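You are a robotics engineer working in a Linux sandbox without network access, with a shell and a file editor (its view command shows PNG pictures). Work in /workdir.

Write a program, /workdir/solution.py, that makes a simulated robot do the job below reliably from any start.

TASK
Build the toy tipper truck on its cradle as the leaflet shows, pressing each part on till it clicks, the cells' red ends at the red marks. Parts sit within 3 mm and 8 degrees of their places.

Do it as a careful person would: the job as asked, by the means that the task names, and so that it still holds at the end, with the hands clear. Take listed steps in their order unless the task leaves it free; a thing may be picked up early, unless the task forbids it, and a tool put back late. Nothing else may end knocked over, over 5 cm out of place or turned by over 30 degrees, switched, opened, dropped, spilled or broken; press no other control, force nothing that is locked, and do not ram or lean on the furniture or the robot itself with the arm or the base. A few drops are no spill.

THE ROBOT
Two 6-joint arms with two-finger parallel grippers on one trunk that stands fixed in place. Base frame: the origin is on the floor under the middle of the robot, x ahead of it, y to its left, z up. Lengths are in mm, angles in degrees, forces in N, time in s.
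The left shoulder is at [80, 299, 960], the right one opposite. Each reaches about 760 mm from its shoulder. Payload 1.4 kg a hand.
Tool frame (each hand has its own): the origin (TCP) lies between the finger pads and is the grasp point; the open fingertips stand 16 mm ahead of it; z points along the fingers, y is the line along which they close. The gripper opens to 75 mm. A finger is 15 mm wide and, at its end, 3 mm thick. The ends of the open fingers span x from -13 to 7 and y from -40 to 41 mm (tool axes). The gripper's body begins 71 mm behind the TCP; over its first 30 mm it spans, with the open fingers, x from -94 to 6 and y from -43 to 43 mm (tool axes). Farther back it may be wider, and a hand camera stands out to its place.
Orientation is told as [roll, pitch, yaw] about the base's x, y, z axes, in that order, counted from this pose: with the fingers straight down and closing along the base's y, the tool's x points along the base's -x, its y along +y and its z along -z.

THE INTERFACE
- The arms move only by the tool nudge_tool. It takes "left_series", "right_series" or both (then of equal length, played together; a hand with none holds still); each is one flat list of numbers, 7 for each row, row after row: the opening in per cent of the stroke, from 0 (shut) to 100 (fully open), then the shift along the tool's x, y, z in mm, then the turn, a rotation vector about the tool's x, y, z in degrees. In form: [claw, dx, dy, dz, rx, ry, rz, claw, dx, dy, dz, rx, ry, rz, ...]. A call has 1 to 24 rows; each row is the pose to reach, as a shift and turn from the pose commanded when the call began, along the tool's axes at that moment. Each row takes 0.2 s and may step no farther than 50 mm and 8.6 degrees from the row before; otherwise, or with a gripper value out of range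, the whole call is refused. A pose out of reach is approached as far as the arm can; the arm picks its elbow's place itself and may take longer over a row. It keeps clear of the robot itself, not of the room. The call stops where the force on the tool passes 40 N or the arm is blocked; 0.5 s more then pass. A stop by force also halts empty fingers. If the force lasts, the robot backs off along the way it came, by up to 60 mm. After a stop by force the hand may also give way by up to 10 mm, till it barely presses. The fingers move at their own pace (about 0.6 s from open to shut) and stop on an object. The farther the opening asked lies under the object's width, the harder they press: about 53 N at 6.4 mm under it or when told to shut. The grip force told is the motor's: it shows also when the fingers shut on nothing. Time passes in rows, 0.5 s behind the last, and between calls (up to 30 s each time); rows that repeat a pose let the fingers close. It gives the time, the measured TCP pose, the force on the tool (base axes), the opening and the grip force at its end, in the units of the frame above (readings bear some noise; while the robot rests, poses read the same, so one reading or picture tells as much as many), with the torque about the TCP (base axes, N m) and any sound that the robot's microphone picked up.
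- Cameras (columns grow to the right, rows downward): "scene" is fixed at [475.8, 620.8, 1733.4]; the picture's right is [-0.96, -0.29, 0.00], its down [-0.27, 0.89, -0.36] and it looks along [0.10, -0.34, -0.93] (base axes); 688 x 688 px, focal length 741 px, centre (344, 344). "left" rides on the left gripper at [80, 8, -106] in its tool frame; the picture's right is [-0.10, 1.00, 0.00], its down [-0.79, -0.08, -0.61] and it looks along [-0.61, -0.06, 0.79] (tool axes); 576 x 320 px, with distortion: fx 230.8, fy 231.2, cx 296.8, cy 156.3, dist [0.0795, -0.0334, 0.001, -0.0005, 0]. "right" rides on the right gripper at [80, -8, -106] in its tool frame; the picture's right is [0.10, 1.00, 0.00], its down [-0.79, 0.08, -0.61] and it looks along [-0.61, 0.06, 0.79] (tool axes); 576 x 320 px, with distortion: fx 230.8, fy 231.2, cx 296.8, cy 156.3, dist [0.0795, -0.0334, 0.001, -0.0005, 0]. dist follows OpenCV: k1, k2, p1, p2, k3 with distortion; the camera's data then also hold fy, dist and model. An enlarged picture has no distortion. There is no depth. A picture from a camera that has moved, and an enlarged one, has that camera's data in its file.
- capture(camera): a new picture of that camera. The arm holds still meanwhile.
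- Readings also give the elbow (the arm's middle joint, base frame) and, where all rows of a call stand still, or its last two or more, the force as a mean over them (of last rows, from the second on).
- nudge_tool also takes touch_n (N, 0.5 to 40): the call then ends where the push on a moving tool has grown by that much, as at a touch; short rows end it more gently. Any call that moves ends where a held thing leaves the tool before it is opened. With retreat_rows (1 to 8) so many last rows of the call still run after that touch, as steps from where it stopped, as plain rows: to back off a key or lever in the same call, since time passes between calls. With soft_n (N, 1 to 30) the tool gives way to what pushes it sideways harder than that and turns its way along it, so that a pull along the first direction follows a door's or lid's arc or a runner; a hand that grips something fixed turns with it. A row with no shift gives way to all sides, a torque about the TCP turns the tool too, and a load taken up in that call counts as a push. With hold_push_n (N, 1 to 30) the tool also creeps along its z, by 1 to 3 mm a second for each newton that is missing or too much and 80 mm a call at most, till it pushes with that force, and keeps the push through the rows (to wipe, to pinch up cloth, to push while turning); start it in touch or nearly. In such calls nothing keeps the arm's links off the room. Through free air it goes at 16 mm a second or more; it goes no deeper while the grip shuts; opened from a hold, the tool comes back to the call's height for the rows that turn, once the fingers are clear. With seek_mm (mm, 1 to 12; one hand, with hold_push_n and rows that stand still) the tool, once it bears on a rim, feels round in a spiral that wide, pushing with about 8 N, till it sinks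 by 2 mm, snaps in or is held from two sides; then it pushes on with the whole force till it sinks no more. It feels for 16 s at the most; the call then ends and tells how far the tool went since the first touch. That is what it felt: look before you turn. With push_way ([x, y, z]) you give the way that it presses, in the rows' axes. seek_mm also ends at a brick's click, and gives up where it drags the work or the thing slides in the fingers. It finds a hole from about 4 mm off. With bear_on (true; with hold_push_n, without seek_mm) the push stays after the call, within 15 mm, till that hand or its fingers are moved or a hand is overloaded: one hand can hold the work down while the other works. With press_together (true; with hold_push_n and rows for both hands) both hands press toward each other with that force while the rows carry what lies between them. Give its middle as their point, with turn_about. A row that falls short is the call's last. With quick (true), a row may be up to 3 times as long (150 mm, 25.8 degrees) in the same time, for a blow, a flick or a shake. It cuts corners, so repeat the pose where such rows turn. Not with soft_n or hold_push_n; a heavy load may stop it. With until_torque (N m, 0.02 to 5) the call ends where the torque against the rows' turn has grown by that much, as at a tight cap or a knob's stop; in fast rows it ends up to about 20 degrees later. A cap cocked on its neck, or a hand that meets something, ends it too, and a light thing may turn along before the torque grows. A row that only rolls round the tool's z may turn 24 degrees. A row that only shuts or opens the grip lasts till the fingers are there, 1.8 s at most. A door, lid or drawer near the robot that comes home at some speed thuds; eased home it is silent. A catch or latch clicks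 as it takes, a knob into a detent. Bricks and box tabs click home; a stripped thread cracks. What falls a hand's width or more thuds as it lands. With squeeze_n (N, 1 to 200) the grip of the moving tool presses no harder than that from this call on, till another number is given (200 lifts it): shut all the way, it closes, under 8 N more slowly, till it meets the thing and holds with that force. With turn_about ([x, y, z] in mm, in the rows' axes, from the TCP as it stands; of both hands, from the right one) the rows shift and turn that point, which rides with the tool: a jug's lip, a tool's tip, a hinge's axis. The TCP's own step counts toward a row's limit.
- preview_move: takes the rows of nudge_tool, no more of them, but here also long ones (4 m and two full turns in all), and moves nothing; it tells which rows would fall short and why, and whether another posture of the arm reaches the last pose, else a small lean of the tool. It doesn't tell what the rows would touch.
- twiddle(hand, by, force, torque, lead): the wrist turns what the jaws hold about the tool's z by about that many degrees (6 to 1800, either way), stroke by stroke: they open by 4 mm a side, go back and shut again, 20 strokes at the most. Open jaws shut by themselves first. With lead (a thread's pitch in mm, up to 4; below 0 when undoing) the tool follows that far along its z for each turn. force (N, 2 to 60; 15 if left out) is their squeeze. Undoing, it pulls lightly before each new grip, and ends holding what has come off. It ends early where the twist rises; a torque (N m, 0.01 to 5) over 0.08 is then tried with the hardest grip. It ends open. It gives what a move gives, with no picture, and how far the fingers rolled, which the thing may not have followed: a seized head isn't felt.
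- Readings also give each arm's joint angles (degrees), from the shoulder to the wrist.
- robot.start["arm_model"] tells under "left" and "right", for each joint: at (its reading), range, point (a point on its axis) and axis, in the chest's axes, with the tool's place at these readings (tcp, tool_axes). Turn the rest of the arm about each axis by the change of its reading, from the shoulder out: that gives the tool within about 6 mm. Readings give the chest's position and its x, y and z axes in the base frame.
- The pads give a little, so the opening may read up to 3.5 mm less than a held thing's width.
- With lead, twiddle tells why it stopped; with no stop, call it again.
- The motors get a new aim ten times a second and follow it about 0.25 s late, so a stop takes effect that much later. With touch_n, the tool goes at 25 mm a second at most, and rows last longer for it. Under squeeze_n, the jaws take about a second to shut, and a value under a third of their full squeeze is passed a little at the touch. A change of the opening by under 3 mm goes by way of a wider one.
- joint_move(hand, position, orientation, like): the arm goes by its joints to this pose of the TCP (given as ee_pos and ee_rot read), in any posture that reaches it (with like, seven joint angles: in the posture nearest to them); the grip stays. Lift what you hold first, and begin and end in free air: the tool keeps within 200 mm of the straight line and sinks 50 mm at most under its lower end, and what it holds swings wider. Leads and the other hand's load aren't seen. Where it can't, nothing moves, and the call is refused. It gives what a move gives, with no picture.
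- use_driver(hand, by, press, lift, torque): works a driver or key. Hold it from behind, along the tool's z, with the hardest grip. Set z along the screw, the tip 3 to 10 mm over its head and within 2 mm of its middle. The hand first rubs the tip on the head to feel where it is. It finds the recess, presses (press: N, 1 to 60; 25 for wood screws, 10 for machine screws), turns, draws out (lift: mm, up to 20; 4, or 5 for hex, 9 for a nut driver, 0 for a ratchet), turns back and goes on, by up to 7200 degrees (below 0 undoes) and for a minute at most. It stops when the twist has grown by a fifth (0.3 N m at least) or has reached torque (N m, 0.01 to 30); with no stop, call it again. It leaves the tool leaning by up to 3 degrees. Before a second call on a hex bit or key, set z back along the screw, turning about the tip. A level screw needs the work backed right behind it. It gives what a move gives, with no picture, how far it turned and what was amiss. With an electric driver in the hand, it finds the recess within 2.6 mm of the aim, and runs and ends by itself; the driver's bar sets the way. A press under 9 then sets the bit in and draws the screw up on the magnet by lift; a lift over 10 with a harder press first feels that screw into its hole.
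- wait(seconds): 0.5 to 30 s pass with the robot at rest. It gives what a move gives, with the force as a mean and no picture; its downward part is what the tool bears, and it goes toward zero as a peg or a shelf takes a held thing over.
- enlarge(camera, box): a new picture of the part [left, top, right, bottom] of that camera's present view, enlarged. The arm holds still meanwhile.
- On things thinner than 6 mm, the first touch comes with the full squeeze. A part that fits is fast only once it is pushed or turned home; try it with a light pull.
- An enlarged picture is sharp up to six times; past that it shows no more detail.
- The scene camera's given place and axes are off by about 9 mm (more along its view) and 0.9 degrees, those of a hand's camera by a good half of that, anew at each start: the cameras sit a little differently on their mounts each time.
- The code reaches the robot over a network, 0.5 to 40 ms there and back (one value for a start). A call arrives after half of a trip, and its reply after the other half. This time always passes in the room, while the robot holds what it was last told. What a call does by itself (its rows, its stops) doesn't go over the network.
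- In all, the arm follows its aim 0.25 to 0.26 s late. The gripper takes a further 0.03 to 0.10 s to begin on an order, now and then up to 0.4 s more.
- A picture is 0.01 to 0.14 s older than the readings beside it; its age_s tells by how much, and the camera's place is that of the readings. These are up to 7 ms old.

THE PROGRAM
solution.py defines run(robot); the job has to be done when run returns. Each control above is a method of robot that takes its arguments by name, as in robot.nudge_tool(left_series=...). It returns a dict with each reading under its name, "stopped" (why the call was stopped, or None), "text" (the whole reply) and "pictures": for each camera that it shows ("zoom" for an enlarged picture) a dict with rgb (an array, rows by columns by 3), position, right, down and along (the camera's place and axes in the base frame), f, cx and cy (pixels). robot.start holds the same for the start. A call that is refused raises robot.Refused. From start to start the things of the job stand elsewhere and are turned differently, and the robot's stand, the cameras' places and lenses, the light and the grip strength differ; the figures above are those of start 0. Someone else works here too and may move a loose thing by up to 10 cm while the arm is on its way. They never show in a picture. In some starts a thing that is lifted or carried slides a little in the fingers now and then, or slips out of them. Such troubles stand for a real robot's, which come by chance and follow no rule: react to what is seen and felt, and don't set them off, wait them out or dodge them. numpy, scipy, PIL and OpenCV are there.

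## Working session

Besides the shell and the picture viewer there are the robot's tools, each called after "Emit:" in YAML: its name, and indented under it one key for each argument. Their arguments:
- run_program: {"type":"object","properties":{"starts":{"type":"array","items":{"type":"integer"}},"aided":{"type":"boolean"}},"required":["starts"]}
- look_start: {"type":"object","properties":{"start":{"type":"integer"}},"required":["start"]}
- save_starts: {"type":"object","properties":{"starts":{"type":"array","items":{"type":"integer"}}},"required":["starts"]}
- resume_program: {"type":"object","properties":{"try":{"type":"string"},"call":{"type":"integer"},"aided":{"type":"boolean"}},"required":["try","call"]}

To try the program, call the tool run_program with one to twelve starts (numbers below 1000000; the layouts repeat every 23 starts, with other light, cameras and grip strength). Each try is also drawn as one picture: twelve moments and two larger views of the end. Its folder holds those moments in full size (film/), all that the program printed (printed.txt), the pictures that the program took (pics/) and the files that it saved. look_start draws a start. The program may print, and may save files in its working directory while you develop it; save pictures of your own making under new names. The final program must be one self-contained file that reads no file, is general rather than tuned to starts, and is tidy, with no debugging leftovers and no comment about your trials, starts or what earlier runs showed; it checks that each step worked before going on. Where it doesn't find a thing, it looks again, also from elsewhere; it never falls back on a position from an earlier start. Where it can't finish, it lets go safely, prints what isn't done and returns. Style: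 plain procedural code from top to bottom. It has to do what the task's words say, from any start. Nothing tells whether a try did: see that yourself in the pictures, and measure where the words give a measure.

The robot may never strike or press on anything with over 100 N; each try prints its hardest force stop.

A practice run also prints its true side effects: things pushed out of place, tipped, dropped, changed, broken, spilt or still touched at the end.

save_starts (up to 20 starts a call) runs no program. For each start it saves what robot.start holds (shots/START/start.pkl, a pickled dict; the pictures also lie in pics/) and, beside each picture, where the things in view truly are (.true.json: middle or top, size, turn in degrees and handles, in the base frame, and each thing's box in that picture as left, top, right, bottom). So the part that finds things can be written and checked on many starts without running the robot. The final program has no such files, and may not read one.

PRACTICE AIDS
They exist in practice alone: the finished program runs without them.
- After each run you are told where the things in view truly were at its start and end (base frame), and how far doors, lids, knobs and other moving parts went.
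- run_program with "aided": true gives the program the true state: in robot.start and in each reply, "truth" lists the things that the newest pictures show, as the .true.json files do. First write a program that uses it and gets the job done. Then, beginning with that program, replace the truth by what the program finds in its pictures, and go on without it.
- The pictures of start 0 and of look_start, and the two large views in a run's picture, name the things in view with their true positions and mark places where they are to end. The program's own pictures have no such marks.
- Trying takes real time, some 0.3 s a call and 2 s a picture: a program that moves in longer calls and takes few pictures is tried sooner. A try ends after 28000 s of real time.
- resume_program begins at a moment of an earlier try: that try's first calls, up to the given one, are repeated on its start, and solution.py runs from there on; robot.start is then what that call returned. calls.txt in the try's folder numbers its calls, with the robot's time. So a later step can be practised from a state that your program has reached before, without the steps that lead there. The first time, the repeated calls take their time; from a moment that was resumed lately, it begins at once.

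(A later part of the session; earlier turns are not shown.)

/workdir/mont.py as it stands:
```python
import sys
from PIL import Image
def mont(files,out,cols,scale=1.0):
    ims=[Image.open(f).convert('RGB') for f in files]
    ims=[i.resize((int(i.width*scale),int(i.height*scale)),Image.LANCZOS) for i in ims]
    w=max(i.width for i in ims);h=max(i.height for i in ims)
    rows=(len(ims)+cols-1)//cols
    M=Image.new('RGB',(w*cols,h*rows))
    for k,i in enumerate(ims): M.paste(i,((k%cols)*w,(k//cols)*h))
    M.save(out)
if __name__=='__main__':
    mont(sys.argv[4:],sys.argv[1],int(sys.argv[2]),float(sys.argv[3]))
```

```bash
cd /workdir; cat src/4_arm.py src/3_see.py
```

```text
# ---------------------------------------------------------------- the arm

JOINTS = [0, 1, 3, 4, 5, 6]
STIFFNESS = np.array([80, 80, 80, 10, 10, 10])  # N m for each radian
SLIDING = np.array([0.2, 0.95, 0.7, 0.55, 0.33, 0.3])  # how far friction holds a moving joint behind its command
STICKING = np.array([0.3, 1.2, 1.25, 0.9, 0.5, 0.45])  # and a resting one
STROKE = 75
BENT = 32  # with the elbow straighter than this, the arm moves coarsely and its readings mislead
DOWN = np.array([0.0, 0, -1])


class Trouble(Exception):
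    """A step went otherwise than it should."""


def make_arm(start, side):
    model = start["arm_model"][side]
    chest = np.subtract(start[side + "_ee_pos"], model["tcp"])
    points, axes = np.array(model["point"])[JOINTS] + chest, np.array(model["axis"])[JOINTS]
    axes /= length(axes)[:, None]
    twists = np.zeros((6, 4, 4))
    twists[:, :3, :3], twists[:, :3, 3] = np.cross(np.eye(3), axes[:, None]), np.cross(points, axes)
    return SimpleNamespace(points=points, axes=axes, twists=twists, at=np.array(model["at"])[JOINTS],
                           limits=np.array(model["range"])[JOINTS].T,
                           tool=from_axes(model["tcp"] + chest, *model["tool_axes"]))


def forward(arm, joints):
    """Tool poses in the base frame for joint angles, and how the tool shifts and turns with each joint."""
    angles = np.radians(joints - arm.at)[..., None, None]
    links = np.eye(4) + np.sin(angles) * arm.twists + (1 - np.cos(angles)) * (arm.twists @ arm.twists)
    for k in range(1, 6):
        links[..., k, :, :] = links[..., k - 1, :, :] @ links[..., k, :, :]
    poses = links[..., 5, :, :] @ arm.tool
    axes, points = ((links[..., :3, :3] @ v[..., None])[..., 0] for v in (arm.axes, arm.points))
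    levers = poses[..., None, :3, 3] - points - links[..., :3, 3]
    return poses, np.swapaxes(np.concatenate([np.radians(np.cross(axes, levers)), axes], -1), -1, -2)


def solve(arm, goals, joints):
    """Joint angles for tool poses in the base frame, and how far they keep from the joints' ends."""
    weights = np.array([1, 1, 1, 3, 3, 3])
    joints = np.broadcast_to(joints, goals.shape[:-2] + (6,))
    for _ in range(22):
        poses, rates = forward(arm, joints)
        miss, rates = gap(goals, poses) * weights, rates * weights[:, None]
        if length(miss).max() < 0.01:
            break
        across = np.swapaxes(rates, -1, -2)
        step = np.linalg.solve(across @ rates + 0.02 * np.eye(6), across @ miss[..., None])[..., 0]
        joints = joints + step * np.minimum(1, 30 / abs(step).max(-1, keepdims=True).clip(1e-9))
        joints[..., 2], joints[..., 5] = joints[..., 2].clip(18), wrap(joints[..., 5])
    room = np.minimum(joints - arm.limits[0] - [0, 0, 20, 0, 8, 0], arm.limits[1] - [0, 0, 0, 0, 8, 0] - joints)
    return joints, np.where(length(miss) < 0.1, room.min(-1), -99)


def tool_pose(job, joints=None, errors=None):
    """Where the tool truly is. errors: of the six joint readings, of the base's pose and of the tool's."""
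    errors = job.errors if errors is None else errors
    read = forward(job.arm, (job.joints if joints is None else joints) + errors[:6])[0]
    return from_six(errors[6:12]) @ job.base @ read @ from_six(errors[12:])


def reach(job, goals, near=None):
    """The joint readings at which the tool truly has these poses, and the room left in the joints."""
    goals = inv(from_six(job.errors[6:12]) @ job.base) @ goals @ inv(from_six(job.errors[12:]))
    if near is None:
        near = np.tile([0.0, 40, 70, 40, 90, 0], goals.shape[:-2] + (1,))
        outward = goals[..., :3, 3] - 150 * goals[..., :3, 2] - job.arm.points[0]
        near[..., 0] = -np.degrees(np.arctan2(outward[..., 1], outward[..., 0]))
    joints, room = solve(job.arm, goals, near)
    return joints - job.errors[:6], room


def joints_for(job, goal, near=None):
    joints, room = reach(job, goal, near)
    if room < -3.5:
        raise Trouble("the hand can't reach there")
    return joints


def take_readings(job, reply):
    read = shift(*reply["left_ee_pos"]) @ turn(*reply["left_ee_rot"]) @ turn(y=180)
    joints = np.array(reply["left_joint angles"])[JOINTS]
    job.joints = solve(job.arm, read, joints)[0] if abs(joints[2] - 14) > 8 else joints
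    job.width, job.reply = reply["left_width"], reply
    job.force = job.base[:3, :3] @ reply.get("left_mean force", reply["left_wrist_force"])


def send(job, commands, touching=False, **options):
    """Play joint commands as rows, with more rows put in where the steps are long."""
    rows = []
    for last, command in zip([job.command] + list(commands), commands):
        step = to_six(inv(forward(job.arm, last)[0]) @ forward(job.arm, command)[0])
        count = int(max(length(step[:3]) / 35, length(step[3:]) / 6.5, abs(command - last).max() / 6)) + 1
        rows += list(np.linspace(last, command, count + 1)[1:].clip(job.arm.limits[0] + 1, job.arm.limits[1] - 1))
    for first in range(0, len(rows), 20):
        part = np.array(rows[first:first + 20])
        steps = to_six(inv(forward(job.arm, job.command)[0]) @ forward(job.arm, part)[0])
        series = np.c_[np.full(len(part), np.clip(100 * job.opening / STROKE, 0, 100)), steps]
        take_readings(job, job.robot.nudge_tool(left_series=series.ravel().tolist(), **options))
        job.command = part[-1]
        check_reply(job, touching)


def listen(job, reply):
    """Keep track of whether the part in work has clicked home, and of whether it came off again."""
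    for sound in re.findall(r"\b(snap|pop)\b", reply["text"]):
        job.clicked = sound == "snap"


def check_reply(job, touching=False):
    """A lost part is trouble, and so is a stop, unless the hand was meant to touch something."""
    listen(job, job.reply)
    if job.reply["stopped"]:
        job.command = job.joints
    if job.held and ("left the tool" in str(job.reply["stopped"]) or job.width < job.held_width / 3):
        thing, job.held = job.held, None
        thing.pose, thing.lost = tool_pose(job) @ job.in_hand, True
        raise Trouble(f"the {thing.name} left the fingers")
    if job.reply["stopped"] and not touching:
        raise Trouble(job.reply["stopped"])


def jump(job, joints):
    """Go to joint angles through free air. Afterwards the commanded pose is known exactly."""
    pose = forward(job.arm, joints)[0] @ turn(y=180)
    angles = Rotation.from_matrix(pose[:3, :3]).as_euler("xyz", degrees=True)
    try:
        take_readings(job, job.robot.joint_move(hand="left", position=pose[:3, 3].tolist(), orientation=angles.tolist(),
                                                like=np.insert(joints, 2, 0).tolist()))
    except job.robot.Refused:
        return send(job, [joints])
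    job.command = joints
    check_reply(job)


def leads(job, path):
    """How far the commands must run ahead of a path for the joints to follow it in spite of friction."""
    lead, result = (job.command - job.joints).clip(-STICKING, STICKING), []
    turned = job.joints
    for joints in path:
        moving = abs(joints - turned) > 0.04
        lead = np.where(moving, np.sign(joints - turned) * SLIDING, lead)
        turned = np.where(moving, joints, turned)
        result.append(lead)
    return np.array(result)


def follow(job, path, **options):
    send(job, path + leads(job, path), **options)


def line(job, start, goal, near, step):
    """Joint angles along the straight way from one tool pose to another, as far as it lies within easy reach."""
    way = to_six(inv(start) @ goal)
    count = int(max(length(way[:3]), 4 * length(way[3:])) / step) + 1
    joints, room = reach(job, np.array([start @ from_six(way * (k + 1) / count) for k in range(count)]), near)
    if room[-1] < -3.5:
        raise Trouble("the hand can't reach there")
    return joints[(room >= -3.5) & (joints[:, 2] >= min(joints[-1, 2] - 2, BENT))]


def glide(job, goal):
    follow(job, line(job, tool_pose(job), goal, job.joints, 10))


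def settle(job, goal, way, across, along):
    """Come to a pose along a way, anew and with a corrected lead till it is met that well across and along it.
    Joints that would stick take a run-up first. Gives the lead of the commands over the joints."""
    path = line(job, shift(*-way * [12, 12, 26]) @ goal, goal, job.joints, 7)
    motion = path[-1] - path[0]
    sense = np.where(abs(motion) > 0.1, np.sign(motion), 1)
    run_up = path[0] - sense * (2.4 * STICKING - abs(motion)).clip(0)
    lead = 0.8 * SLIDING * sense
    for gain, leeway in ((0.6, 1), (0.4, 1.2), (0.3, 1.4), (0.3, 1.8), (0.3, 2.2), (0, 1)):
        send(job, np.vstack([path[0], run_up, run_up, path[0], path]) + lead)
        miss = gap(goal, tool_pose(job))[:3]
        if length(np.cross(miss, way)) < across * leeway and abs(miss @ way) < along * leeway:
            break
        lead = lead + gain * (path[-1] - job.joints).clip(-STICKING, STICKING)
    return lead


def jaws(job, opening, **options):
    job.opening = opening
    send(job, [job.command], **options)


def push_lead(job, joints, force):
    """How far the commands must run ahead of the soft joints for the tool to push with a force."""
    rates = np.degrees(forward(job.arm, joints)[1][:3]) / 1000
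    return np.degrees(rates.T @ job.base[:3, :3].T @ force / STIFFNESS)


# ---------------------------------------------------------------- fitting shapes to pictures

BINS = 12


def find_edges(rgb):
    """Sub-pixel edge points of a picture, the angles of their normals and their strengths."""
    image = cv2.GaussianBlur(rgb.astype(np.float32), (0, 0), 1.0)
    gx, gy = (cv2.Sobel(image, -1, dx, 1 - dx) / 8 for dx in (1, 0))
    xx, xy, yy = (cv2.GaussianBlur(m.mean(2), (0, 0), 0.6) for m in (gx * gx, gx * gy, gy * gy))
    angle = np.arctan2(2 * xy, xx - yy) / 2
    strength = np.sqrt(np.hypot(xx - yy, 2 * xy))
    floor = np.maximum(2.2 * np.percentile(strength, 40), 0.5 + 0.007 * image.mean(2))
    rows, cols = np.indices(strength.shape, np.float32)
    nx, ny = np.cos(angle), np.sin(angle)
    ahead, behind = (cv2.remap(strength, cols + s * nx, rows + s * ny, cv2.INTER_LINEAR) for s in (1, -1))
    ridge = (strength > floor) & (strength > ahead) & (strength >= behind)
    ridge[:2] = ridge[-2:] = ridge[:, :2] = ridge[:, -2:] = False
    off = (ahead - behind)[ridge] / (2 * (2 * strength - ahead - behind)[ridge])
    places = np.c_[cols[ridge] + off * nx[ridge], rows[ridge] + off * ny[ridge]] + 0.5
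    return places, angle[ridge], (strength / floor)[ridge]


def edge_keys(pixels, angles):
    return np.c_[pixels, 4 * np.cos(2 * angles), 4 * np.sin(2 * angles)]


def set_edges(view, places, angles, strengths):
    view.places, view.angles, view.strengths = places, angles, strengths
    view.tree = cKDTree(edge_keys(places, angles))


def make_view(picture, balance=1):
    view = SimpleNamespace(rgb=picture["rgb"], size=np.array(picture["rgb"].shape[1::-1]), f=picture["f"],
                           centre=np.array([picture["cx"], picture["cy"]]),
                           pose=from_axes(*(picture[k] for k in ("position", "right", "down", "along"))),
                           balance=balance, blockers=[], maps={})
    set_edges(view, *find_edges(view.rgb))
    return view


def project(view, points):
    local = apply(inv(view.pose), points)
    return view.centre + view.f * local[..., :2] / np.maximum(local[..., 2:], 1)


def cells_of(view, pixels):
    """Rows and columns of pixels; those outside the picture fall on its rim."""
    return tuple(pixels[..., k].clip(0, view.size[k] - 1).astype(int) for k in (1, 0))


def colour_map(view, colour):
    """Which pixels show a colour, or any of several."""
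    if colour not in view.maps:
        balanced = (view.rgb / 255 * view.balance).clip(0, 1).astype(np.float32)
        hsv = cv2.cvtColor(cv2.GaussianBlur(balanced, (0, 0), 0.8), cv2.COLOR_RGB2HSV)
        hsv[..., 0] = (hsv[..., 0] + 60) % 360 - 60
        hsv[..., 1] *= np.minimum(hsv[..., 2] / 0.33, 1)
        mask = np.any([((hsv >= COLOURS[one][::2]) & (hsv <= np.add(COLOURS[one][1::2], 0.001))).all(2)
                       for one in colour.split()], 0)
        mask[[0, -1]] = mask[:, [0, -1]] = False
        view.maps[colour] = mask
    return view.maps[colour]


def shows(view, colour, points):
    return colour_map(view, colour)[cells_of(view, project(view, points))]


def edge_map(view, width):
    """For each direction, how much nearer each pixel is to such an edge than its surroundings are."""
    if width not in view.maps:
        layers = []
        for k in range(BINS):
            near = abs(wrap(view.angles - k * np.pi / BINS, np.pi)) < 0.27
            layer = 0
            for least in (1, 3):
                free = np.ones(view.rgb.shape[:2], np.uint8)
                free[cells_of(view, view.places[near & (view.strengths > least)])] = 0
                distance = np.minimum(cv2.distanceTransform(free, cv2.DIST_L2, 3), 10 * width)
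                layer = layer + np.exp(-0.5 * (distance / width) ** 2) / 2
            layer -= 0.7 * cv2.blur(layer, (int(8 * width) + 9,) * 2)
            layer[[0, -1]] = layer[:, [0, -1]] = 0
            layers.append(layer)
        view.maps[width] = np.array(layers)
    return view.maps[width]


def in_sight(view, points, blockers):
    """The numbers of the points that lie in the picture and behind none of the blockers."""
    pixels = project(view, points)
    keep = np.flatnonzero(((pixels > 3) & (pixels < view.size - 3)).all(1))
    for form, place in blockers:
        keep = keep[~hidden(apply(inv(place), points[keep]), apply(inv(place), view.pose[:3, 3]), form)]
    return keep


def visible_edges(form, pose, view):
    """Points about 4 pixels apart on the edges that a view shows, and their directions (shape's frame)."""
    points, along = edge_points(form, apply(inv(pose), view.pose[:3, 3]), 4 / view.f)
    keep = in_sight(view, apply(pose, points), view.blockers + [(form, pose)])
    return points[keep], along[keep]


def image_edges(view, points, along):
    """Pixels of edge points and the angles of their edges' normals in the picture."""
    pixels = project(view, points)
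    tangent = project(view, points + 0.1 * along) - pixels
    return pixels, np.arctan2(tangent[..., 0], -tangent[..., 1])


def match_edges(view, pixels, angles):
    """For each edge point: its normal, the miss along it to the nearest like edge of the picture, and how
    far off that edge is. An edge of the picture counts only for the nearest of two that run side by side."""
    normals = np.c_[np.cos(angles), np.sin(angles)]
    keys = edge_keys(pixels, angles)
    apart, index = view.tree.query(keys)
    miss = ((view.places[index] - pixels) * normals).sum(1)
    hits = pixels + normals * miss[:, None]
    rivals = cKDTree(keys).query(edge_keys(hits, angles), k=4)[1].clip(0, len(keys) - 1)
    offset = hits[:, None] - pixels[rivals]
    across = abs((offset * normals[rivals]).sum(2))
    beside = (length(offset) ** 2 - across ** 2 < 7) & (abs(np.cos(angles[rivals] - angles[:, None])) > 0.95)
    taken = (beside & (across + 0.3 < abs(miss)[:, None])).any(1)
    return normals, miss, np.where(taken, 99, apart)


def pixel_rates(view, place, state, points):
    pixels = project(view, apply(place(state), points))
    return np.stack([(project(view, apply(place(state + 0.01 * e), points)) - pixels) / 0.01
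                     for e in np.eye(len(state))], -1)


def direction_bins(angles):
    return np.rint(angles * BINS / np.pi).astype(int) % BINS


def search(place, count, sights):
    """The best states of a swarm that narrows down on maps of the pictures' edges."""
    rng, start, seen = np.random.default_rng(0), np.zeros(count), []
    pose = place(start)
    for form, view in sights:
        points, along = visible_edges(form, pose, view)
        some = rng.permutation(len(points))[:350]
        pixels, angles = image_edges(view, apply(pose, points[some]), along[some] @ pose[:3, :3].T)
        seen.append((view, pixels, pixel_rates(view, place, start, points[some]), direction_bins(angles)))
    rates = np.vstack([s[2] for s in seen]).reshape(-1, count)
    if len(rates) < 20:
        return []
    sensitivity = rates.T @ rates / len(rates)
    swarm = rng.normal(size=(3000, count)) * 1.2
    for width in [w for w in (8, 5, 3) if w ** 2 < np.trace(sensitivity)] + [2, 1.3]:
        score = -1.5 * (swarm ** 2).sum(1)
        for view, pixels, rate, bins in seen:
            moved = pixels + (swarm @ rate.reshape(-1, count).T).reshape(len(swarm), -1, 2)
            score += edge_map(view, width)[(bins, *cells_of(view, moved))].sum(1)
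        best = swarm[np.argsort(-score)[:100]]
        spread = np.linalg.cholesky(np.linalg.inv(sensitivity / (0.5 * width) ** 2 + 4 * np.eye(count)))
        swarm = np.vstack([best, np.repeat(best, 12, 0) + rng.normal(size=(1200, count)) @ spread.T])
    chosen = []
    for state in best:
        if all((state - other) @ sensitivity @ (state - other) > 4 for other in chosen):
            chosen.append(state)
    return chosen[:3]


def refine(place, state, sights):
    """Least squares on the distances to the pictures' edges."""
    for widths in ((2.5, 2, 1.5, 1.2), (1.2, 1, 0.8, 0.8, 0.8)):
        seen = [(view, *visible_edges(form, place(state), view)) for form, view in sights]
        for width in widths:
            information, pull, found, pose = np.eye(len(state)), -state, np.zeros(0), place(state)
            for view, points, along in (s for s in seen if len(s[1]) > 4):
                pixels, angles = image_edges(view, apply(pose, points), along @ pose[:3, :3].T)
                normals, miss, apart = match_edges(view, pixels, angles)
                rates = np.einsum("ni,nik->nk", normals, pixel_rates(view, place, state, points))
                scale = view.f / length(apply(pose, points) - view.pose[:3, 3])
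                width_here = width * np.maximum(1, 0.4 * scale)
                fits = (apart < 2 + 2 * width_here) / (1 + (miss / width_here) ** 2) ** 2
                weight = fits / (0.6 + (0.6 * scale) ** 2)
                information += (rates.T * weight) @ rates
                pull = pull + rates.T @ (weight * miss)
                found = np.r_[found, fits * (apart < 2 + width_here)]
            state = state + np.linalg.solve(information, pull)
    return SimpleNamespace(pose=place(state), state=state, information=information, count=len(found),
                           share=(found.sum() - 0.5 * state @ state) / max(len(found), 30))


def fit(sights, pose, spread, pivot=None):
    """Fit one pose to pairs of a shape and a view. spread: how far it may be off along and about the pivot's axes,
    as six figures or as the columns of a matrix. The result's share tells how much of its edges is there."""
    pivot = pose if pivot is None else pivot
    axes = spread if np.ndim(spread) == 2 else np.diag(spread)[:, np.array(spread) > 0]
    rest = inv(pivot) @ pose

    def place(state):
        return pivot @ from_six(axes @ state) @ rest

    starts = [np.zeros(axes.shape[1])] + search(place, axes.shape[1], sights)
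    return max((refine(place, state, sights) for state in starts), key=lambda result: result.share)


def facing_spots(view, sort, pose):
    """The colours and places (in its frame) of those spots of a thing that it doesn't hide from the view."""
    colours, spots = (np.array(column) for column in zip(*sort.spots))
    eye = apply(inv(pose), view.pose[:3, 3])
    facing = ~hidden(spots + 6 * eye / length(eye), eye, sort.form)
    facing[0] |= not facing.any()
    return colours[facing], spots[facing]


def colour_share(view, sort, pose):
    """How many of a thing's coloured spots show, less how much of its main colour lies all round it."""
    colours, spots = facing_spots(view, sort, pose)
    spots = apply(pose, spots)
    shown = [shows(view, colours[k], spots[k]) for k in in_sight(view, spots, view.blockers)]
    outline = cv2.convexHull(project(view, apply(pose, sort.form.corners)).astype(np.float32))[:, 0]
    outward = outline - outline.mean(0)
    around = outline + outward / length(outward)[:, None] * 5 * view.f / length((pose - view.pose)[:3, 3])
    main_colour = colour_map(view, sort.spots[0][0])
    return np.sum(shown) / max(len(shown), 1) - 0.5 * main_colour[cells_of(view, around)].mean()


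def detect(view, sort, candidates, count, least=0.62):
    """The likeliest poses of a sort of thing by colours and edges. candidates: turns, each with places to try."""
    scores, poses = [], []
    for turned, places in (candidate for candidate in candidates if len(candidate[1])):
        spots = zip(*facing_spots(view, sort, shift(*places.mean(0)) @ turned))
        shown = np.mean([shows(view, colour, places + apply(turned, spot)) for colour, spot in spots], 0)
        places, shown = places[shown > least], shown[shown > least]
        if not len(places):
            continue
        eye = apply(inv(shift(*places.mean(0)) @ turned), view.pose[:3, 3])
        points, along = edge_points(sort.form, eye, 1.5 / length(eye))
        some = np.random.default_rng(0).permutation(len(points))[:250]
        some = some[~hidden(points[some], eye, sort.form)][:90]
        pixels, angles = image_edges(view, places[:, None] + apply(turned, points[some]), along[some] @ turned[:3, :3].T)
        near = edge_map(view, max(2, round(1.8 * view.f / length(eye))))
        score = near[(direction_bins(angles), *cells_of(view, pixels))].mean(1) + 0.7 * shown
        scores += list(np.sort(score)[-60:])
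        poses += [shift(*place) @ turned for place in places[np.argsort(score)[-60:]]]
    poses, chosen = np.reshape(poses, (-1, 4, 4))[np.argsort(scores)[::-1]], []
    while len(poses) and len(chosen) < count:
        chosen.append(poses[0])
        apart = length(apply(poses - poses[0], [sort.middle])[:, 0])
        poses = poses[(apart > 14) | (length(gap(poses, poses[0])[:, 3:]) > 50)]
    return chosen


def detect_upright(view, name, places, count):
    """The likeliest poses of a kind of thing that stands upright near any of these places, with their scores."""
    sort = KINDS[name]
    places = places[shows(view, sort.spots[0][0], places + sort.spots[0][1])]
    poses = detect(view, sort, [(turn(z=angle), places) for angle in np.arange(0, sort.period, 7.5)], 5 + 2 * count)
    fits = [fit([(sort.form, view)], pose, (3, 3, 0, 0, 0, 5 * (sort.period > 1))) for pose in poses]
    return best_apart([(f.share + colour_share(view, sort, f.pose), f.pose) for f in fits])[:count]


def best_apart(results, least=13):
    """Scored poses from the best down, without those that lie at the place of a better one."""
    chosen = []
    for score, pose in sorted(results, key=lambda result: -result[0]):
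        if all(length((pose - other)[:2, 3]) >= least for _, other in chosen):
            chosen.append((score, pose))
    return chosen
```

```bash
cd /workdir; ls; cat lg.sh m.sh; cat dev/x3.py; cat dev/plans.py | head -80
```

```text
build.py
dev
lg.sh
m.sh
mont.py
pics
runs
shots
solution.py
src
start0
v
#!/bin/bash
# lg.sh RUN [from-pattern] [lines] : log without fit lines ; V=1 keeps them
f=/workdir/runs/$1/log.txt
if [ -n "$V" ]; then c="cat"; else c="grep -v ^..o[0-9]"; fi
if [ -n "$2" ]; then $c $f | grep -A${3:-40} -m1 -e "$2" | cut -c1-190; else $c $f | cut -c1-190; fi
#!/bin/bash
# m.sh RUN cols scale files...
r=$1;c=$2;s=$3;shift 3;fs=();for f in "$@"; do fs+=($(ls /workdir/runs/$r/$f*.jpg)); done
python3 /workdir/mont.py /workdir/v/a.png $c $s "${fs[@]}"
def traced(name,after):
    f=globals()[name]
    def g(job,*a,**k):
        n=DEV.calls;t=time.time();r=f(job,*a,**k);s=after(job,r,DEV.calls-n,*a)
        if s: print(f' {name}[{DEV.calls}]',s,f'{time.time()-t:.0f}s' if time.time()-t>8 else '')
        return r
    globals()[name]=g
def gdesc(G):
    z=G[:3,2];y=G[:3,1];az=np.degrees(np.arctan2(-y[0],y[1]));return f'N {apply(G,[6.5,0,16])} az {az:.0f} tilt {np.degrees(np.arctan2(z[0]*np.cos(np.radians(az))+z[1]*np.sin(np.radians(az)),-z[2])):.0f}'
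traced('choose_grip',lambda job,r,n,t,s:f'{t.name} at {middle_of(t)} h {heading(t.pose):.0f} up {t.pose[2,:3]}: '+(gdesc(r[0]) if lie_of(t)==UPRIGHT else 'W '+gdesc(t.pose@r[0]))+f' lie {r[2]}')
traced('grasp',lambda job,r,n,t,G,w,s:f'{r} width {job.width} '+(f'in hand {to_six(job.in_hand@G)} q {job.joints}' if r else ''))
traced('lift',lambda job,r,n:n>1 and 'drawn out')
traced('draw_near',lambda job,r,n:'done')
traced('set_down',lambda job,r,n,s,l:f'{l} tool {gdesc(tool_pose(job))}')
traced('offer',lambda job,r,n,s,a:f'{n} calls aside {a} miss {gap(r[0],tool_pose(job))} q {job.joints}')
traced('press',lambda job,r,n,g,l,f:DEV.verbose and f'F {np.array(f)} off {-gap(g,tool_pose(job))} read {job.force}')
traced("press_home",lambda job,r,n,s,g,l:f'clicked {job.clicked} read {job.force}')
traced('how_far_out',lambda job,r,n,s:f'{r:.1f}')
traced('poke',lambda job,r,n,s,t:f'clicked {job.clicked}')
traced('squeeze_on',lambda job,r,n,s,t:f'{n} calls clicked {job.clicked} {gdesc(tool_pose(job))} q {job.joints}')
traced('review',lambda job,r,n,t:f'lost {t.lost} off {min((gap(t.pose,seat_pose(s)) for s in seats_for(job,t)),key=length)}')
traced('go_in',lambda job,r,n,s,g,l:f'off {-gap(g,tool_pose(job))[:3]}')
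def true_rel(job,name):
    DEV.calls+=1;T=[(true_pose(t),t['tilt']) for t in job.robot.r.capture(camera='scene').get('truth',[]) if t['name'].split()[-1] in KINDS]
    c=[(p,k) for (n,p),k in T if n=='chassis']
    if c: print('  TRUE chassis',to_six(c[0][0])[[0,1,2,5]],c[0][1],[(n,str(to_six(inv(c[0][0])@p)[[0,1,2,5]]),k) for (n,p),k in T if n==name and p[2,3]>35])
_mount=mount
def mount(job,t):
    try: _mount(job,t)
    finally:
        if job.robot.start.get('truth'): true_rel(job,t.name)
        checkpoint(job,t.name+str(sum(o.fitted and o.name==t.name for o in job.things)))
def part(job,n,k=0): return [t for t in job.things if t.name==n][k]
_bw=best_way_round
def best_way_round(view,name,pose,spread):
    r=_bw(view,name,pose,spread);print(f' spot {name} {r[0]:.2f} {r[1][:2,3]} h {heading(r[1]):.0f}');return r
_run=run
_ready=get_ready
def get_ready(job): _ready(job);checkpoint(job,'ready')
def resume(robot,path):
    job=restore(robot,path);take_readings(job,robot.start)
    try: build_truck(job)
    except Trouble as e: print(e)
    leave(job)

def whats_true(job,name):
    if not job.robot.start.get('truth'): return []
    DEV.calls+=1;T=[t for t in job.robot.r.capture(camera='scene').get('truth',[])+(DEV.truth or []) if t['name'].endswith(name)]
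    return sorted({(tuple(apply(inv(WB0),t['centre']).round().tolist()),round(wrap(t['yaw']+135)),t['tilt']) for t in T})
_seek=seek
def seek(job,t,seats):
    t0=time.time();_seek(job,t,seats)
    print(f'  SEEK[{DEV.calls}] {t.name} lost {t.lost} at {middle_of(t)} up {t.pose[2,:3]} h {heading(t.pose):.0f} {time.time()-t0:.0f}s TRUE',[w for w in whats_true(job,t.name) if all(length(middle_of(o)-w[0])>9 for o in others(job,t) if o.name==t.name)])
    checkpoint(job,f'seek{DEV.calls}')
_ch=changes
def changes(job,view):
    R=_ch(job,view);im=view.rgb.copy()
    for p in R:
        cv2.drawContours(im,cv2.findContours(p.astype(np.uint8),cv2.RETR_LIST,cv2.CHAIN_APPROX_NONE)[0],-1,(255,0,255),1)
    cv2.imwrite(f'ch{DEV.calls:04d}.jpg',im[...,::-1]);print(' changes',[int(p.sum()) for p in R]);return R
_sf=spot_fallen
def spot_fallen(job,view,thing,ground,poses):
    t=time.time();DEV.quiet=True;R=_sf(job,view,thing,ground,poses);DEV.quiet=False
    if R:
        print(f' spot_fallen[{DEV.calls}]',[f'{s:.2f} {apply(p,KINDS[thing.name].middle).round()} {p[2,:3]}' for s,p in R[:2]])
        overlay(view,[(KINDS[thing.name].form,R[0][1])],f'sf{DEV.calls:04d} {R[0][0]:.2f}')
    return R
_lo=look_over
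def look_over(job,thing):
    DEV.over=_lo(job,thing);print(' look_over',gdesc(tool_pose(job)));return DEV.over
_ms=make_sure
def make_sure(job,close,thing,ground,guesses):
    t=time.time();_ff=fit_fallen
    def ff(job,view,name,pose,ground,spread):
        DEV.quiet=True;r=_ff(job,view,name,pose,ground,spread)
        if spread[2]==4: print(f'  o0 second {r[0]:.2f} {apply(r[1],KINDS[name].middle).round()} {r[1][2,:3]} h {heading(r[1]):.0f}')
        return r
    globals()['fit_fallen']=ff
    try: s,p=_ms(job,close,thing,ground,guesses)
    finally: globals()['fit_fallen']=_ff;DEV.quiet=False
    r=job.robot;job.robot=None;b=job.before;job.before=None
    pickle.dump((job,close,DEV.over,thing,guesses,DEV.truth),open(f'ms{DEV.calls:04d}.pk','wb'));job.robot=r;job.before=b
    print(f' make_sure[{DEV.calls}] {s:.2f} {apply(p,KINDS[thing.name].middle).round()} up {p[2,:3]} {time.time()-t:.0f}s')
    overlay(DEV.over,[(KINDS[thing.name].form,p)],f'ms{DEV.calls:04d} {s:.2f}')
    return s,p
SEED=1
P1=dict(parts='chassis axle gearbox wheel:soft wheel:soft wheel:soft wheel:soft bed'.split(),cap=750,each=150)
PLANS={31:P1,48:P1}
```

```bash
cd /workdir; cat src/2_parts.py
```

```text
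# ---------------------------------------------------------------- the things of the job


def cradle_solids():
    end_lip = prism(1, -20, 20, [(90.6, 40), (90.6, 43.6), (92.5, 45.8), (97.4, 45.8), (97.4, 40)])
    side_lip = prism(0, -30.1, 30.1, [(28.1, 39.2), (28.1, 44.2), (29.6, 46.9), (33.2, 46.9), (33.2, 39.2)])
    block = box(-97.4, 97.4, -26, 26, -2, 40, 1)
    block[:, 2] = block[:, 2].clip(0)
    return ([block] + mirrored(end_lip, box(97.4, 119, -11.9, 11.9, 0, 2.8), by=(-1, 1, 1))
            + mirrored(side_lip, box(-30.1, 30.1, 25, 33.2, 0, 39.2)))


def bay_solids():
    """One half of the battery bay: an end wall with its red mark and contacts, a plus sign and ribs."""
    ribs = [prism(0, 15, 21.1, [(10.6 + s * 4.3, 3), (10.6 + s * 4.3, 9.8), (10.6 + s * 9.4, 15), (10.6 + s * 9.4, 3)])
            for s in (1, -1)]
    return [box(26, 29, -19.7, 19.7, 3, 20.8), box(25.9, 29.1, -17.6, -3.6, 20.8, 21.4),
            box(6, 13, -11.3, -9.9, 8.9, 9.1), box(8.8, 10.2, -14.1, -7.1, 8.9, 9.1)
            ] + mirrored(box(25.7, 26, 6.5, 14.7, 11.8, 20.1), *ribs)


def chassis_solids():
    def wall(x0, x1, notch0, notch1):
        return prism(1, 24, 27, [(x0, 3), (x0, 18 - 4 * notch0), (x0 + 2.5 * notch0, 18),
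                                 (x1 - 2.5 * notch1, 18), (x1, 18 - 4 * notch1), (x1, 3)])

    def post(x, y, top):
        return [round_bar(2, (x, y), (3, 3.65), (top, 3.65)),
                round_bar(2, (x, y), (top, 2.2), (top + 4.8, 2.2), (top + 6, 1))]

    def guide(x0, x1, y):
        return prism(0, x0, x1, [(y, 3), (y, 8), (y + 2, 11), (y + 2.5, 11), (y + 2.5, 3)])

    solids = [box(-90, 90, -26.8, 26.8, 0, 3), box(90, 96.1, -29, 29, 7, 16, 1)]
    solids += mirrored(box(87, 90, -24, 24, 3, 18), by=(-1, 1, 1))
    solids += mirrored(wall(-90, -64, 0, 1), wall(-60, -44, 1, 0), wall(42, 58, 0, 1), wall(62, 90, 1, 0),
                       box(-44, 42, 24, 27, 3, 11.8), box(-64, -60, 24, 27, 3, 8.2), box(58, 62, 24, 27, 3, 8.2),
                       guide(52, 57, 15.5), guide(63, 68, 15.5), guide(-74.3, -67, 13.7), guide(-57.2, -52, 13.7),
                       box(-11, 31.8, 6.9, 14.3, 3, 8.9), *post(-23, 19, 28))
    solids += post(-82, 0, 28) + post(46, 0, 18) + post(80, 0, 18)
    return solids + [solid + [10.5, 0, 0] for solid in mirrored(*bay_solids(), by=(-1, -1, 1))]


def axle_solids():
    return [box(-7.9, 7.9, -15, 15, 0, 14, 1.2), round_bar(1, (0, 7), (-38.6, 1.45), (38.6, 1.45))]


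def gearbox_solids():
    motor = round_bar(0, (0, 13.5), (10, 9.2), (35, 9.2))
    motor[:, 2] = motor[:, 2].clip(6.6, 20.4)
    return [box(-13, 10, -13, 13, 0, 23.2, 1.2), box(10, 24.2, -10.8, 10.8, 0, 2.8), motor,
            round_bar(1, (0, 7), (-13.3, 4.1), (13.3, 4.1)), round_bar(1, (0, 7), (-38.6, 1.45), (38.6, 1.45))]


def cell_solids():
    return [round_bar(0, (0, 0), (x0, r), (x1, r)) for x0, x1, r in ((-25, 12, 6.96), (12, 23.4, 6.96), (23.4, 25, 2.45))]


def cover_solids():
    tongue = prism(0, -25, 25, [(21.2, 17.4), (21.2, 0), (21.7, 0), (23.5, 3), (23.5, 17.4)])
    return [box(-29, 29, -27, 27, 17.4, 19.7)] + mirrored(box(-29, 29, 23.5, 27, 4.8, 17.4), tongue)


def wheel_solids():
    """The hole is in the face toward +y; the other face shows a rim and a hub."""
    return [round_bar(1, (0, 0), (-y0, r), (y1, r))
            for y0, y1, r in ((7.87, 7.87, 21.8), (7.97, 7.97, 12.92), (8.1, 0, 11), (8.2, 0, 4.3), (0, 8.1, 2.7))]


def cab_solids():
    body = prism(1, -26, 26, [(-24, 6.1), (-24, 49.9), (15.2, 49.9), (23, 25.8), (23, 6.1)])
    window = prism(1, 26, 26.2, [(-17, 29.1), (-17, 44.9), (12, 44.9), (17, 29.1)])
    windscreen = prism(1, -22, 22, [(22, 28.8), (16.5, 45.8), (16.7, 45.8), (22.2, 28.8)])
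    peg = round_bar(2, (-5, 0), (49.9, 2.4), (54.8, 2.4), (55.8, 1.4))
    return [body, peg, windscreen, box(23, 23.3, -11, 11, 9.8, 21.8)] + mirrored(window, box(-24, 23, 23.5, 26, 0, 6.1))


def bed_solids():
    side = prism(1, 25.9, 29, [(-60.8, 6.6), (-60.8, 26), (43, 41.8), (60.8, 41.8), (60.8, 6.6)])
    sockets = [round_bar(2, place, (0, 4.3), (6.8, 4.3)) for place in ((-52, 0), (7, -19), (7, 19))]
    return [box(-58.1, 58.1, -25.9, 25.9, 6.8, 9.4), box(58.1, 61, -28.8, 28.8, 6.6, 41.8),
            box(-61, -58.1, -28.8, 28.8, 6.6, 26)] + mirrored(side, box(52, 55, 14, 22, 0, 6.8)) + sockets


def beacon_solids():
    """The thin disc stands for the hole underneath."""
    return [round_bar(2, (0, 0), (0.1, 8), (11.8, 8), (15.8, 6.5)), round_bar(2, (0, 0), (0, 2.7), (1, 2.7))]


def finger_solids(width):
    tip = [(6.5, -0.1, 16), (6.5, 2.9, 16), (-6.5, -0.1, 14.5), (-6.5, 2.4, 14.5)]
    knee = [(6.9, 0.8, -11.3), (6.9, 7.45, -11.3), (-29.1, 0.8, -11.3), (-29.1, 3.8, -11.3)]
    root = [(7, 3.15, -49.2), (7, 23.25, -49.2), (-62.3, 3.15, -49.2), (-62.3, 6.2, -49.2)]
    return mirrored(*(np.array(ring) + [0, width / 2, 0] for ring in (tip + knee, knee + root)))


def carriage_solids(width):
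    return mirrored(box(-65, 7.5, width / 2 + 2, width / 2 + 27, -70, -49))


def kind(solids, spots, rest=0.0, period=360):
    """spots: coloured points, the first one over the origin. rest: the origin's height as the thing
    lies ready. period: the turn about z after which it looks the same."""
    form = shape(solids)
    low, high = form.corners.min(0), form.corners.max(0)
    return SimpleNamespace(form=form, skin=skin(solids, 5), spots=spots, rest=rest, period=period,
                           low=low, high=high, middle=(low + high) / 2)


def patch(colour, xs, ys, *zs):
    return [(colour, (x, y, z)) for x in xs for y in ys for z in zs]


KINDS = dict(
    cradle=kind(cradle_solids(), patch("cream", (0, -85, 85), (0, -18, 18), 40), period=180),
    chassis=kind(chassis_solids(), patch("dark", (0, -78, -45, 70), (0, -16, 16), 10)
                 + patch("light", (93,), (-22, -8, 8, 22), 16)),
    axle=kind(axle_solids(), patch("light", (0, -4, 4), (0, -10, 10), 14), period=180),
    gearbox=kind(gearbox_solids(), patch("dark", (0, -7), (0, -7, 7), 23) + patch("light", (16, 22), (-2, 2), 20)),
    cell=kind(cell_solids(), patch("green", (0, -10, -18), (0,), 4) + patch("red", (17, 20), (0,), 4), rest=12.5),
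    cover=kind(cover_solids(), patch("white", (0, -23, 23), (0, -21, 21), 20), period=180),
    wheel=kind(wheel_solids(), patch("black", (0,), (0, -3, 3), 21) + patch("black", (-14, 14), (-3, 3), 16)
               + patch("yellow", (-6, 6), (-8, 8), -3, 3), rest=27.5),
    cab=kind(cab_solids(), patch("yellow", (0, -18, 10), (0, -20, 20), 50) + patch("dark", (20,), (-12, 0, 12), 38)
             + patch("yellow", (-24,), (-12, 0, 12), 38)),
    bed=kind(bed_solids(), patch("red", (0, -50, 50), (0, -20, 20), 22)),
    beacon=kind(beacon_solids(), patch("orange", (0, -4, 4), (0, -4, 4), 12), period=1),
    holder=kind([box(-48, 48, -32, 32, 0, 5.5)], []),
)
PARTS = ["chassis", "axle", "gearbox"] + 2 * ["cell"] + ["cover"] + 4 * ["wheel"] + ["cab", "bed", "beacon"]

# How things may come to lie when they fall, as turns about x and y, and the axes that the round ones have.
UPRIGHT = (0, 0)
LIES = dict(axle=[(0, 90)], gearbox=[(0, -90), (0, 180)], cover=[(0, 90), (90, 0), (0, 180)],
            wheel=[(90, 0), (-90, 0)], cab=[(0, -90), (0, 99), (90, 0), (-90, 0), (0, 180)],
            bed=[(0, 90), (90, 0), (-90, 0), (0, 171)], beacon=[(0, 90), (0, 180)])
AXES = dict(cell=0, wheel=1, beacon=2)

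# Where they can be held however they lie: the axis that the fingers close along, the width and the place.
HANDLES = dict(chassis=[(1, 54, (0, 0, 8))], axle=[(1, 30, (0, 0, 7))], cell=[(1, 14, (0, 0, 0))],
               gearbox=[(1, 26, (-1, 0, 8)), (1, 26, (-1, 0, 15))],
               wheel=[(0, 44, (0, y, 0)) for y in (0, -5, 5, -9, 9)] + [(1, 16, (0, 0, 12))],
               cover=[(1, 54, (0, 0, 11)), (0, 58, (0, 0, 17))], cab=[(1, 52, (-2, 0, 28)), (0, 47, (0, 0, 18))],
               bed=[(1, 58, (20, 0, 20)), (0, 3, (59.5, 0, 36))], beacon=[(1, 16, (0, 0, 7))])

# Ranges of hue, saturation and value, in pictures that are balanced to give the cradle its own colour.
CRADLE_COLOUR = np.array([220, 215, 160])
COLOURS = dict(cream=(25, 95, 0.1, 0.6, 0.4, 1), yellow=(32, 62, 0.45, 1, 0.25, 1), orange=(8, 38, 0.5, 1, 0.35, 1),
               red=(-25, 14, 0.4, 1, 0.2, 1), green=(95, 175, 0.25, 1, 0.12, 1), white=(-60, 300, 0, 0.25, 0.55, 1),
               light=(-60, 300, 0, 0.26, 0.48, 1), dark=(-60, 300, 0, 0.15, 0, 0.45), black=(-60, 300, 0, 0.2, 0, 0.28))


def lying(name, lie):
    """The pose of a thing that lies in this way on the table, with its middle over the origin."""
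    pose = turn(*lie) @ shift(*-KINDS[name].middle)
    return shift(z=-apply(pose, KINDS[name].form.corners)[:, 2].min()) @ pose


def lie_of(thing):
    return max([UPRIGHT] + LIES.get(thing.name, []), key=lambda lie: turn(*lie)[2, :3] @ thing.pose[2, :3])


def better_lies(name, lie):
    """The ways to lie that are nearer to upright than this one, the nearest first."""
    return [other for other in [UPRIGHT] + LIES.get(name, []) if turn(*other)[2, 2] > turn(*lie)[2, 2] + 0.5]


def fallen(name):
    """A kind with spots that tell it however it lies: some that show its colours, and some that show a change."""
    result = SimpleNamespace(**vars(KINDS[name]))
    some = result.middle + 0.8 * (np.random.default_rng(0).permutation(result.skin)[:40] - result.middle)
    colours = " ".join(sorted({colour for colour, _ in result.spots}))
    result.spots = [(colours, spot) for spot in [result.middle, *some]]
    if name == "cell":
        result.spots = 5 * KINDS[name].spots
    if name == "wheel":
        result.spots = [(colour, spot) for colour, radius in (("black", 18), ("yellow", 8))
                        for spot in round_bar(1, (0, 0), (-7, radius), (7, radius))[::2]]
    result.spots = result.spots + [("change", spot) for spot in some]
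    return result


def on_end(name, pose):
    """Whether it is a round thing whose axis stands upright."""
    return name in AXES and abs(pose[2, AXES[name]]) > 0.97


def spun(name, angle):
    """A turn about a round thing's own axis."""
    return from_six(angle * np.eye(6)[3 + AXES.get(name, 0)])


def freedom(name, shifts, turns):
    """A spread along and about a thing's own axes; a round one's spin can't be seen."""
    return [shifts] * 3 + [turns * (axis != AXES.get(name)) for axis in range(3)]
```

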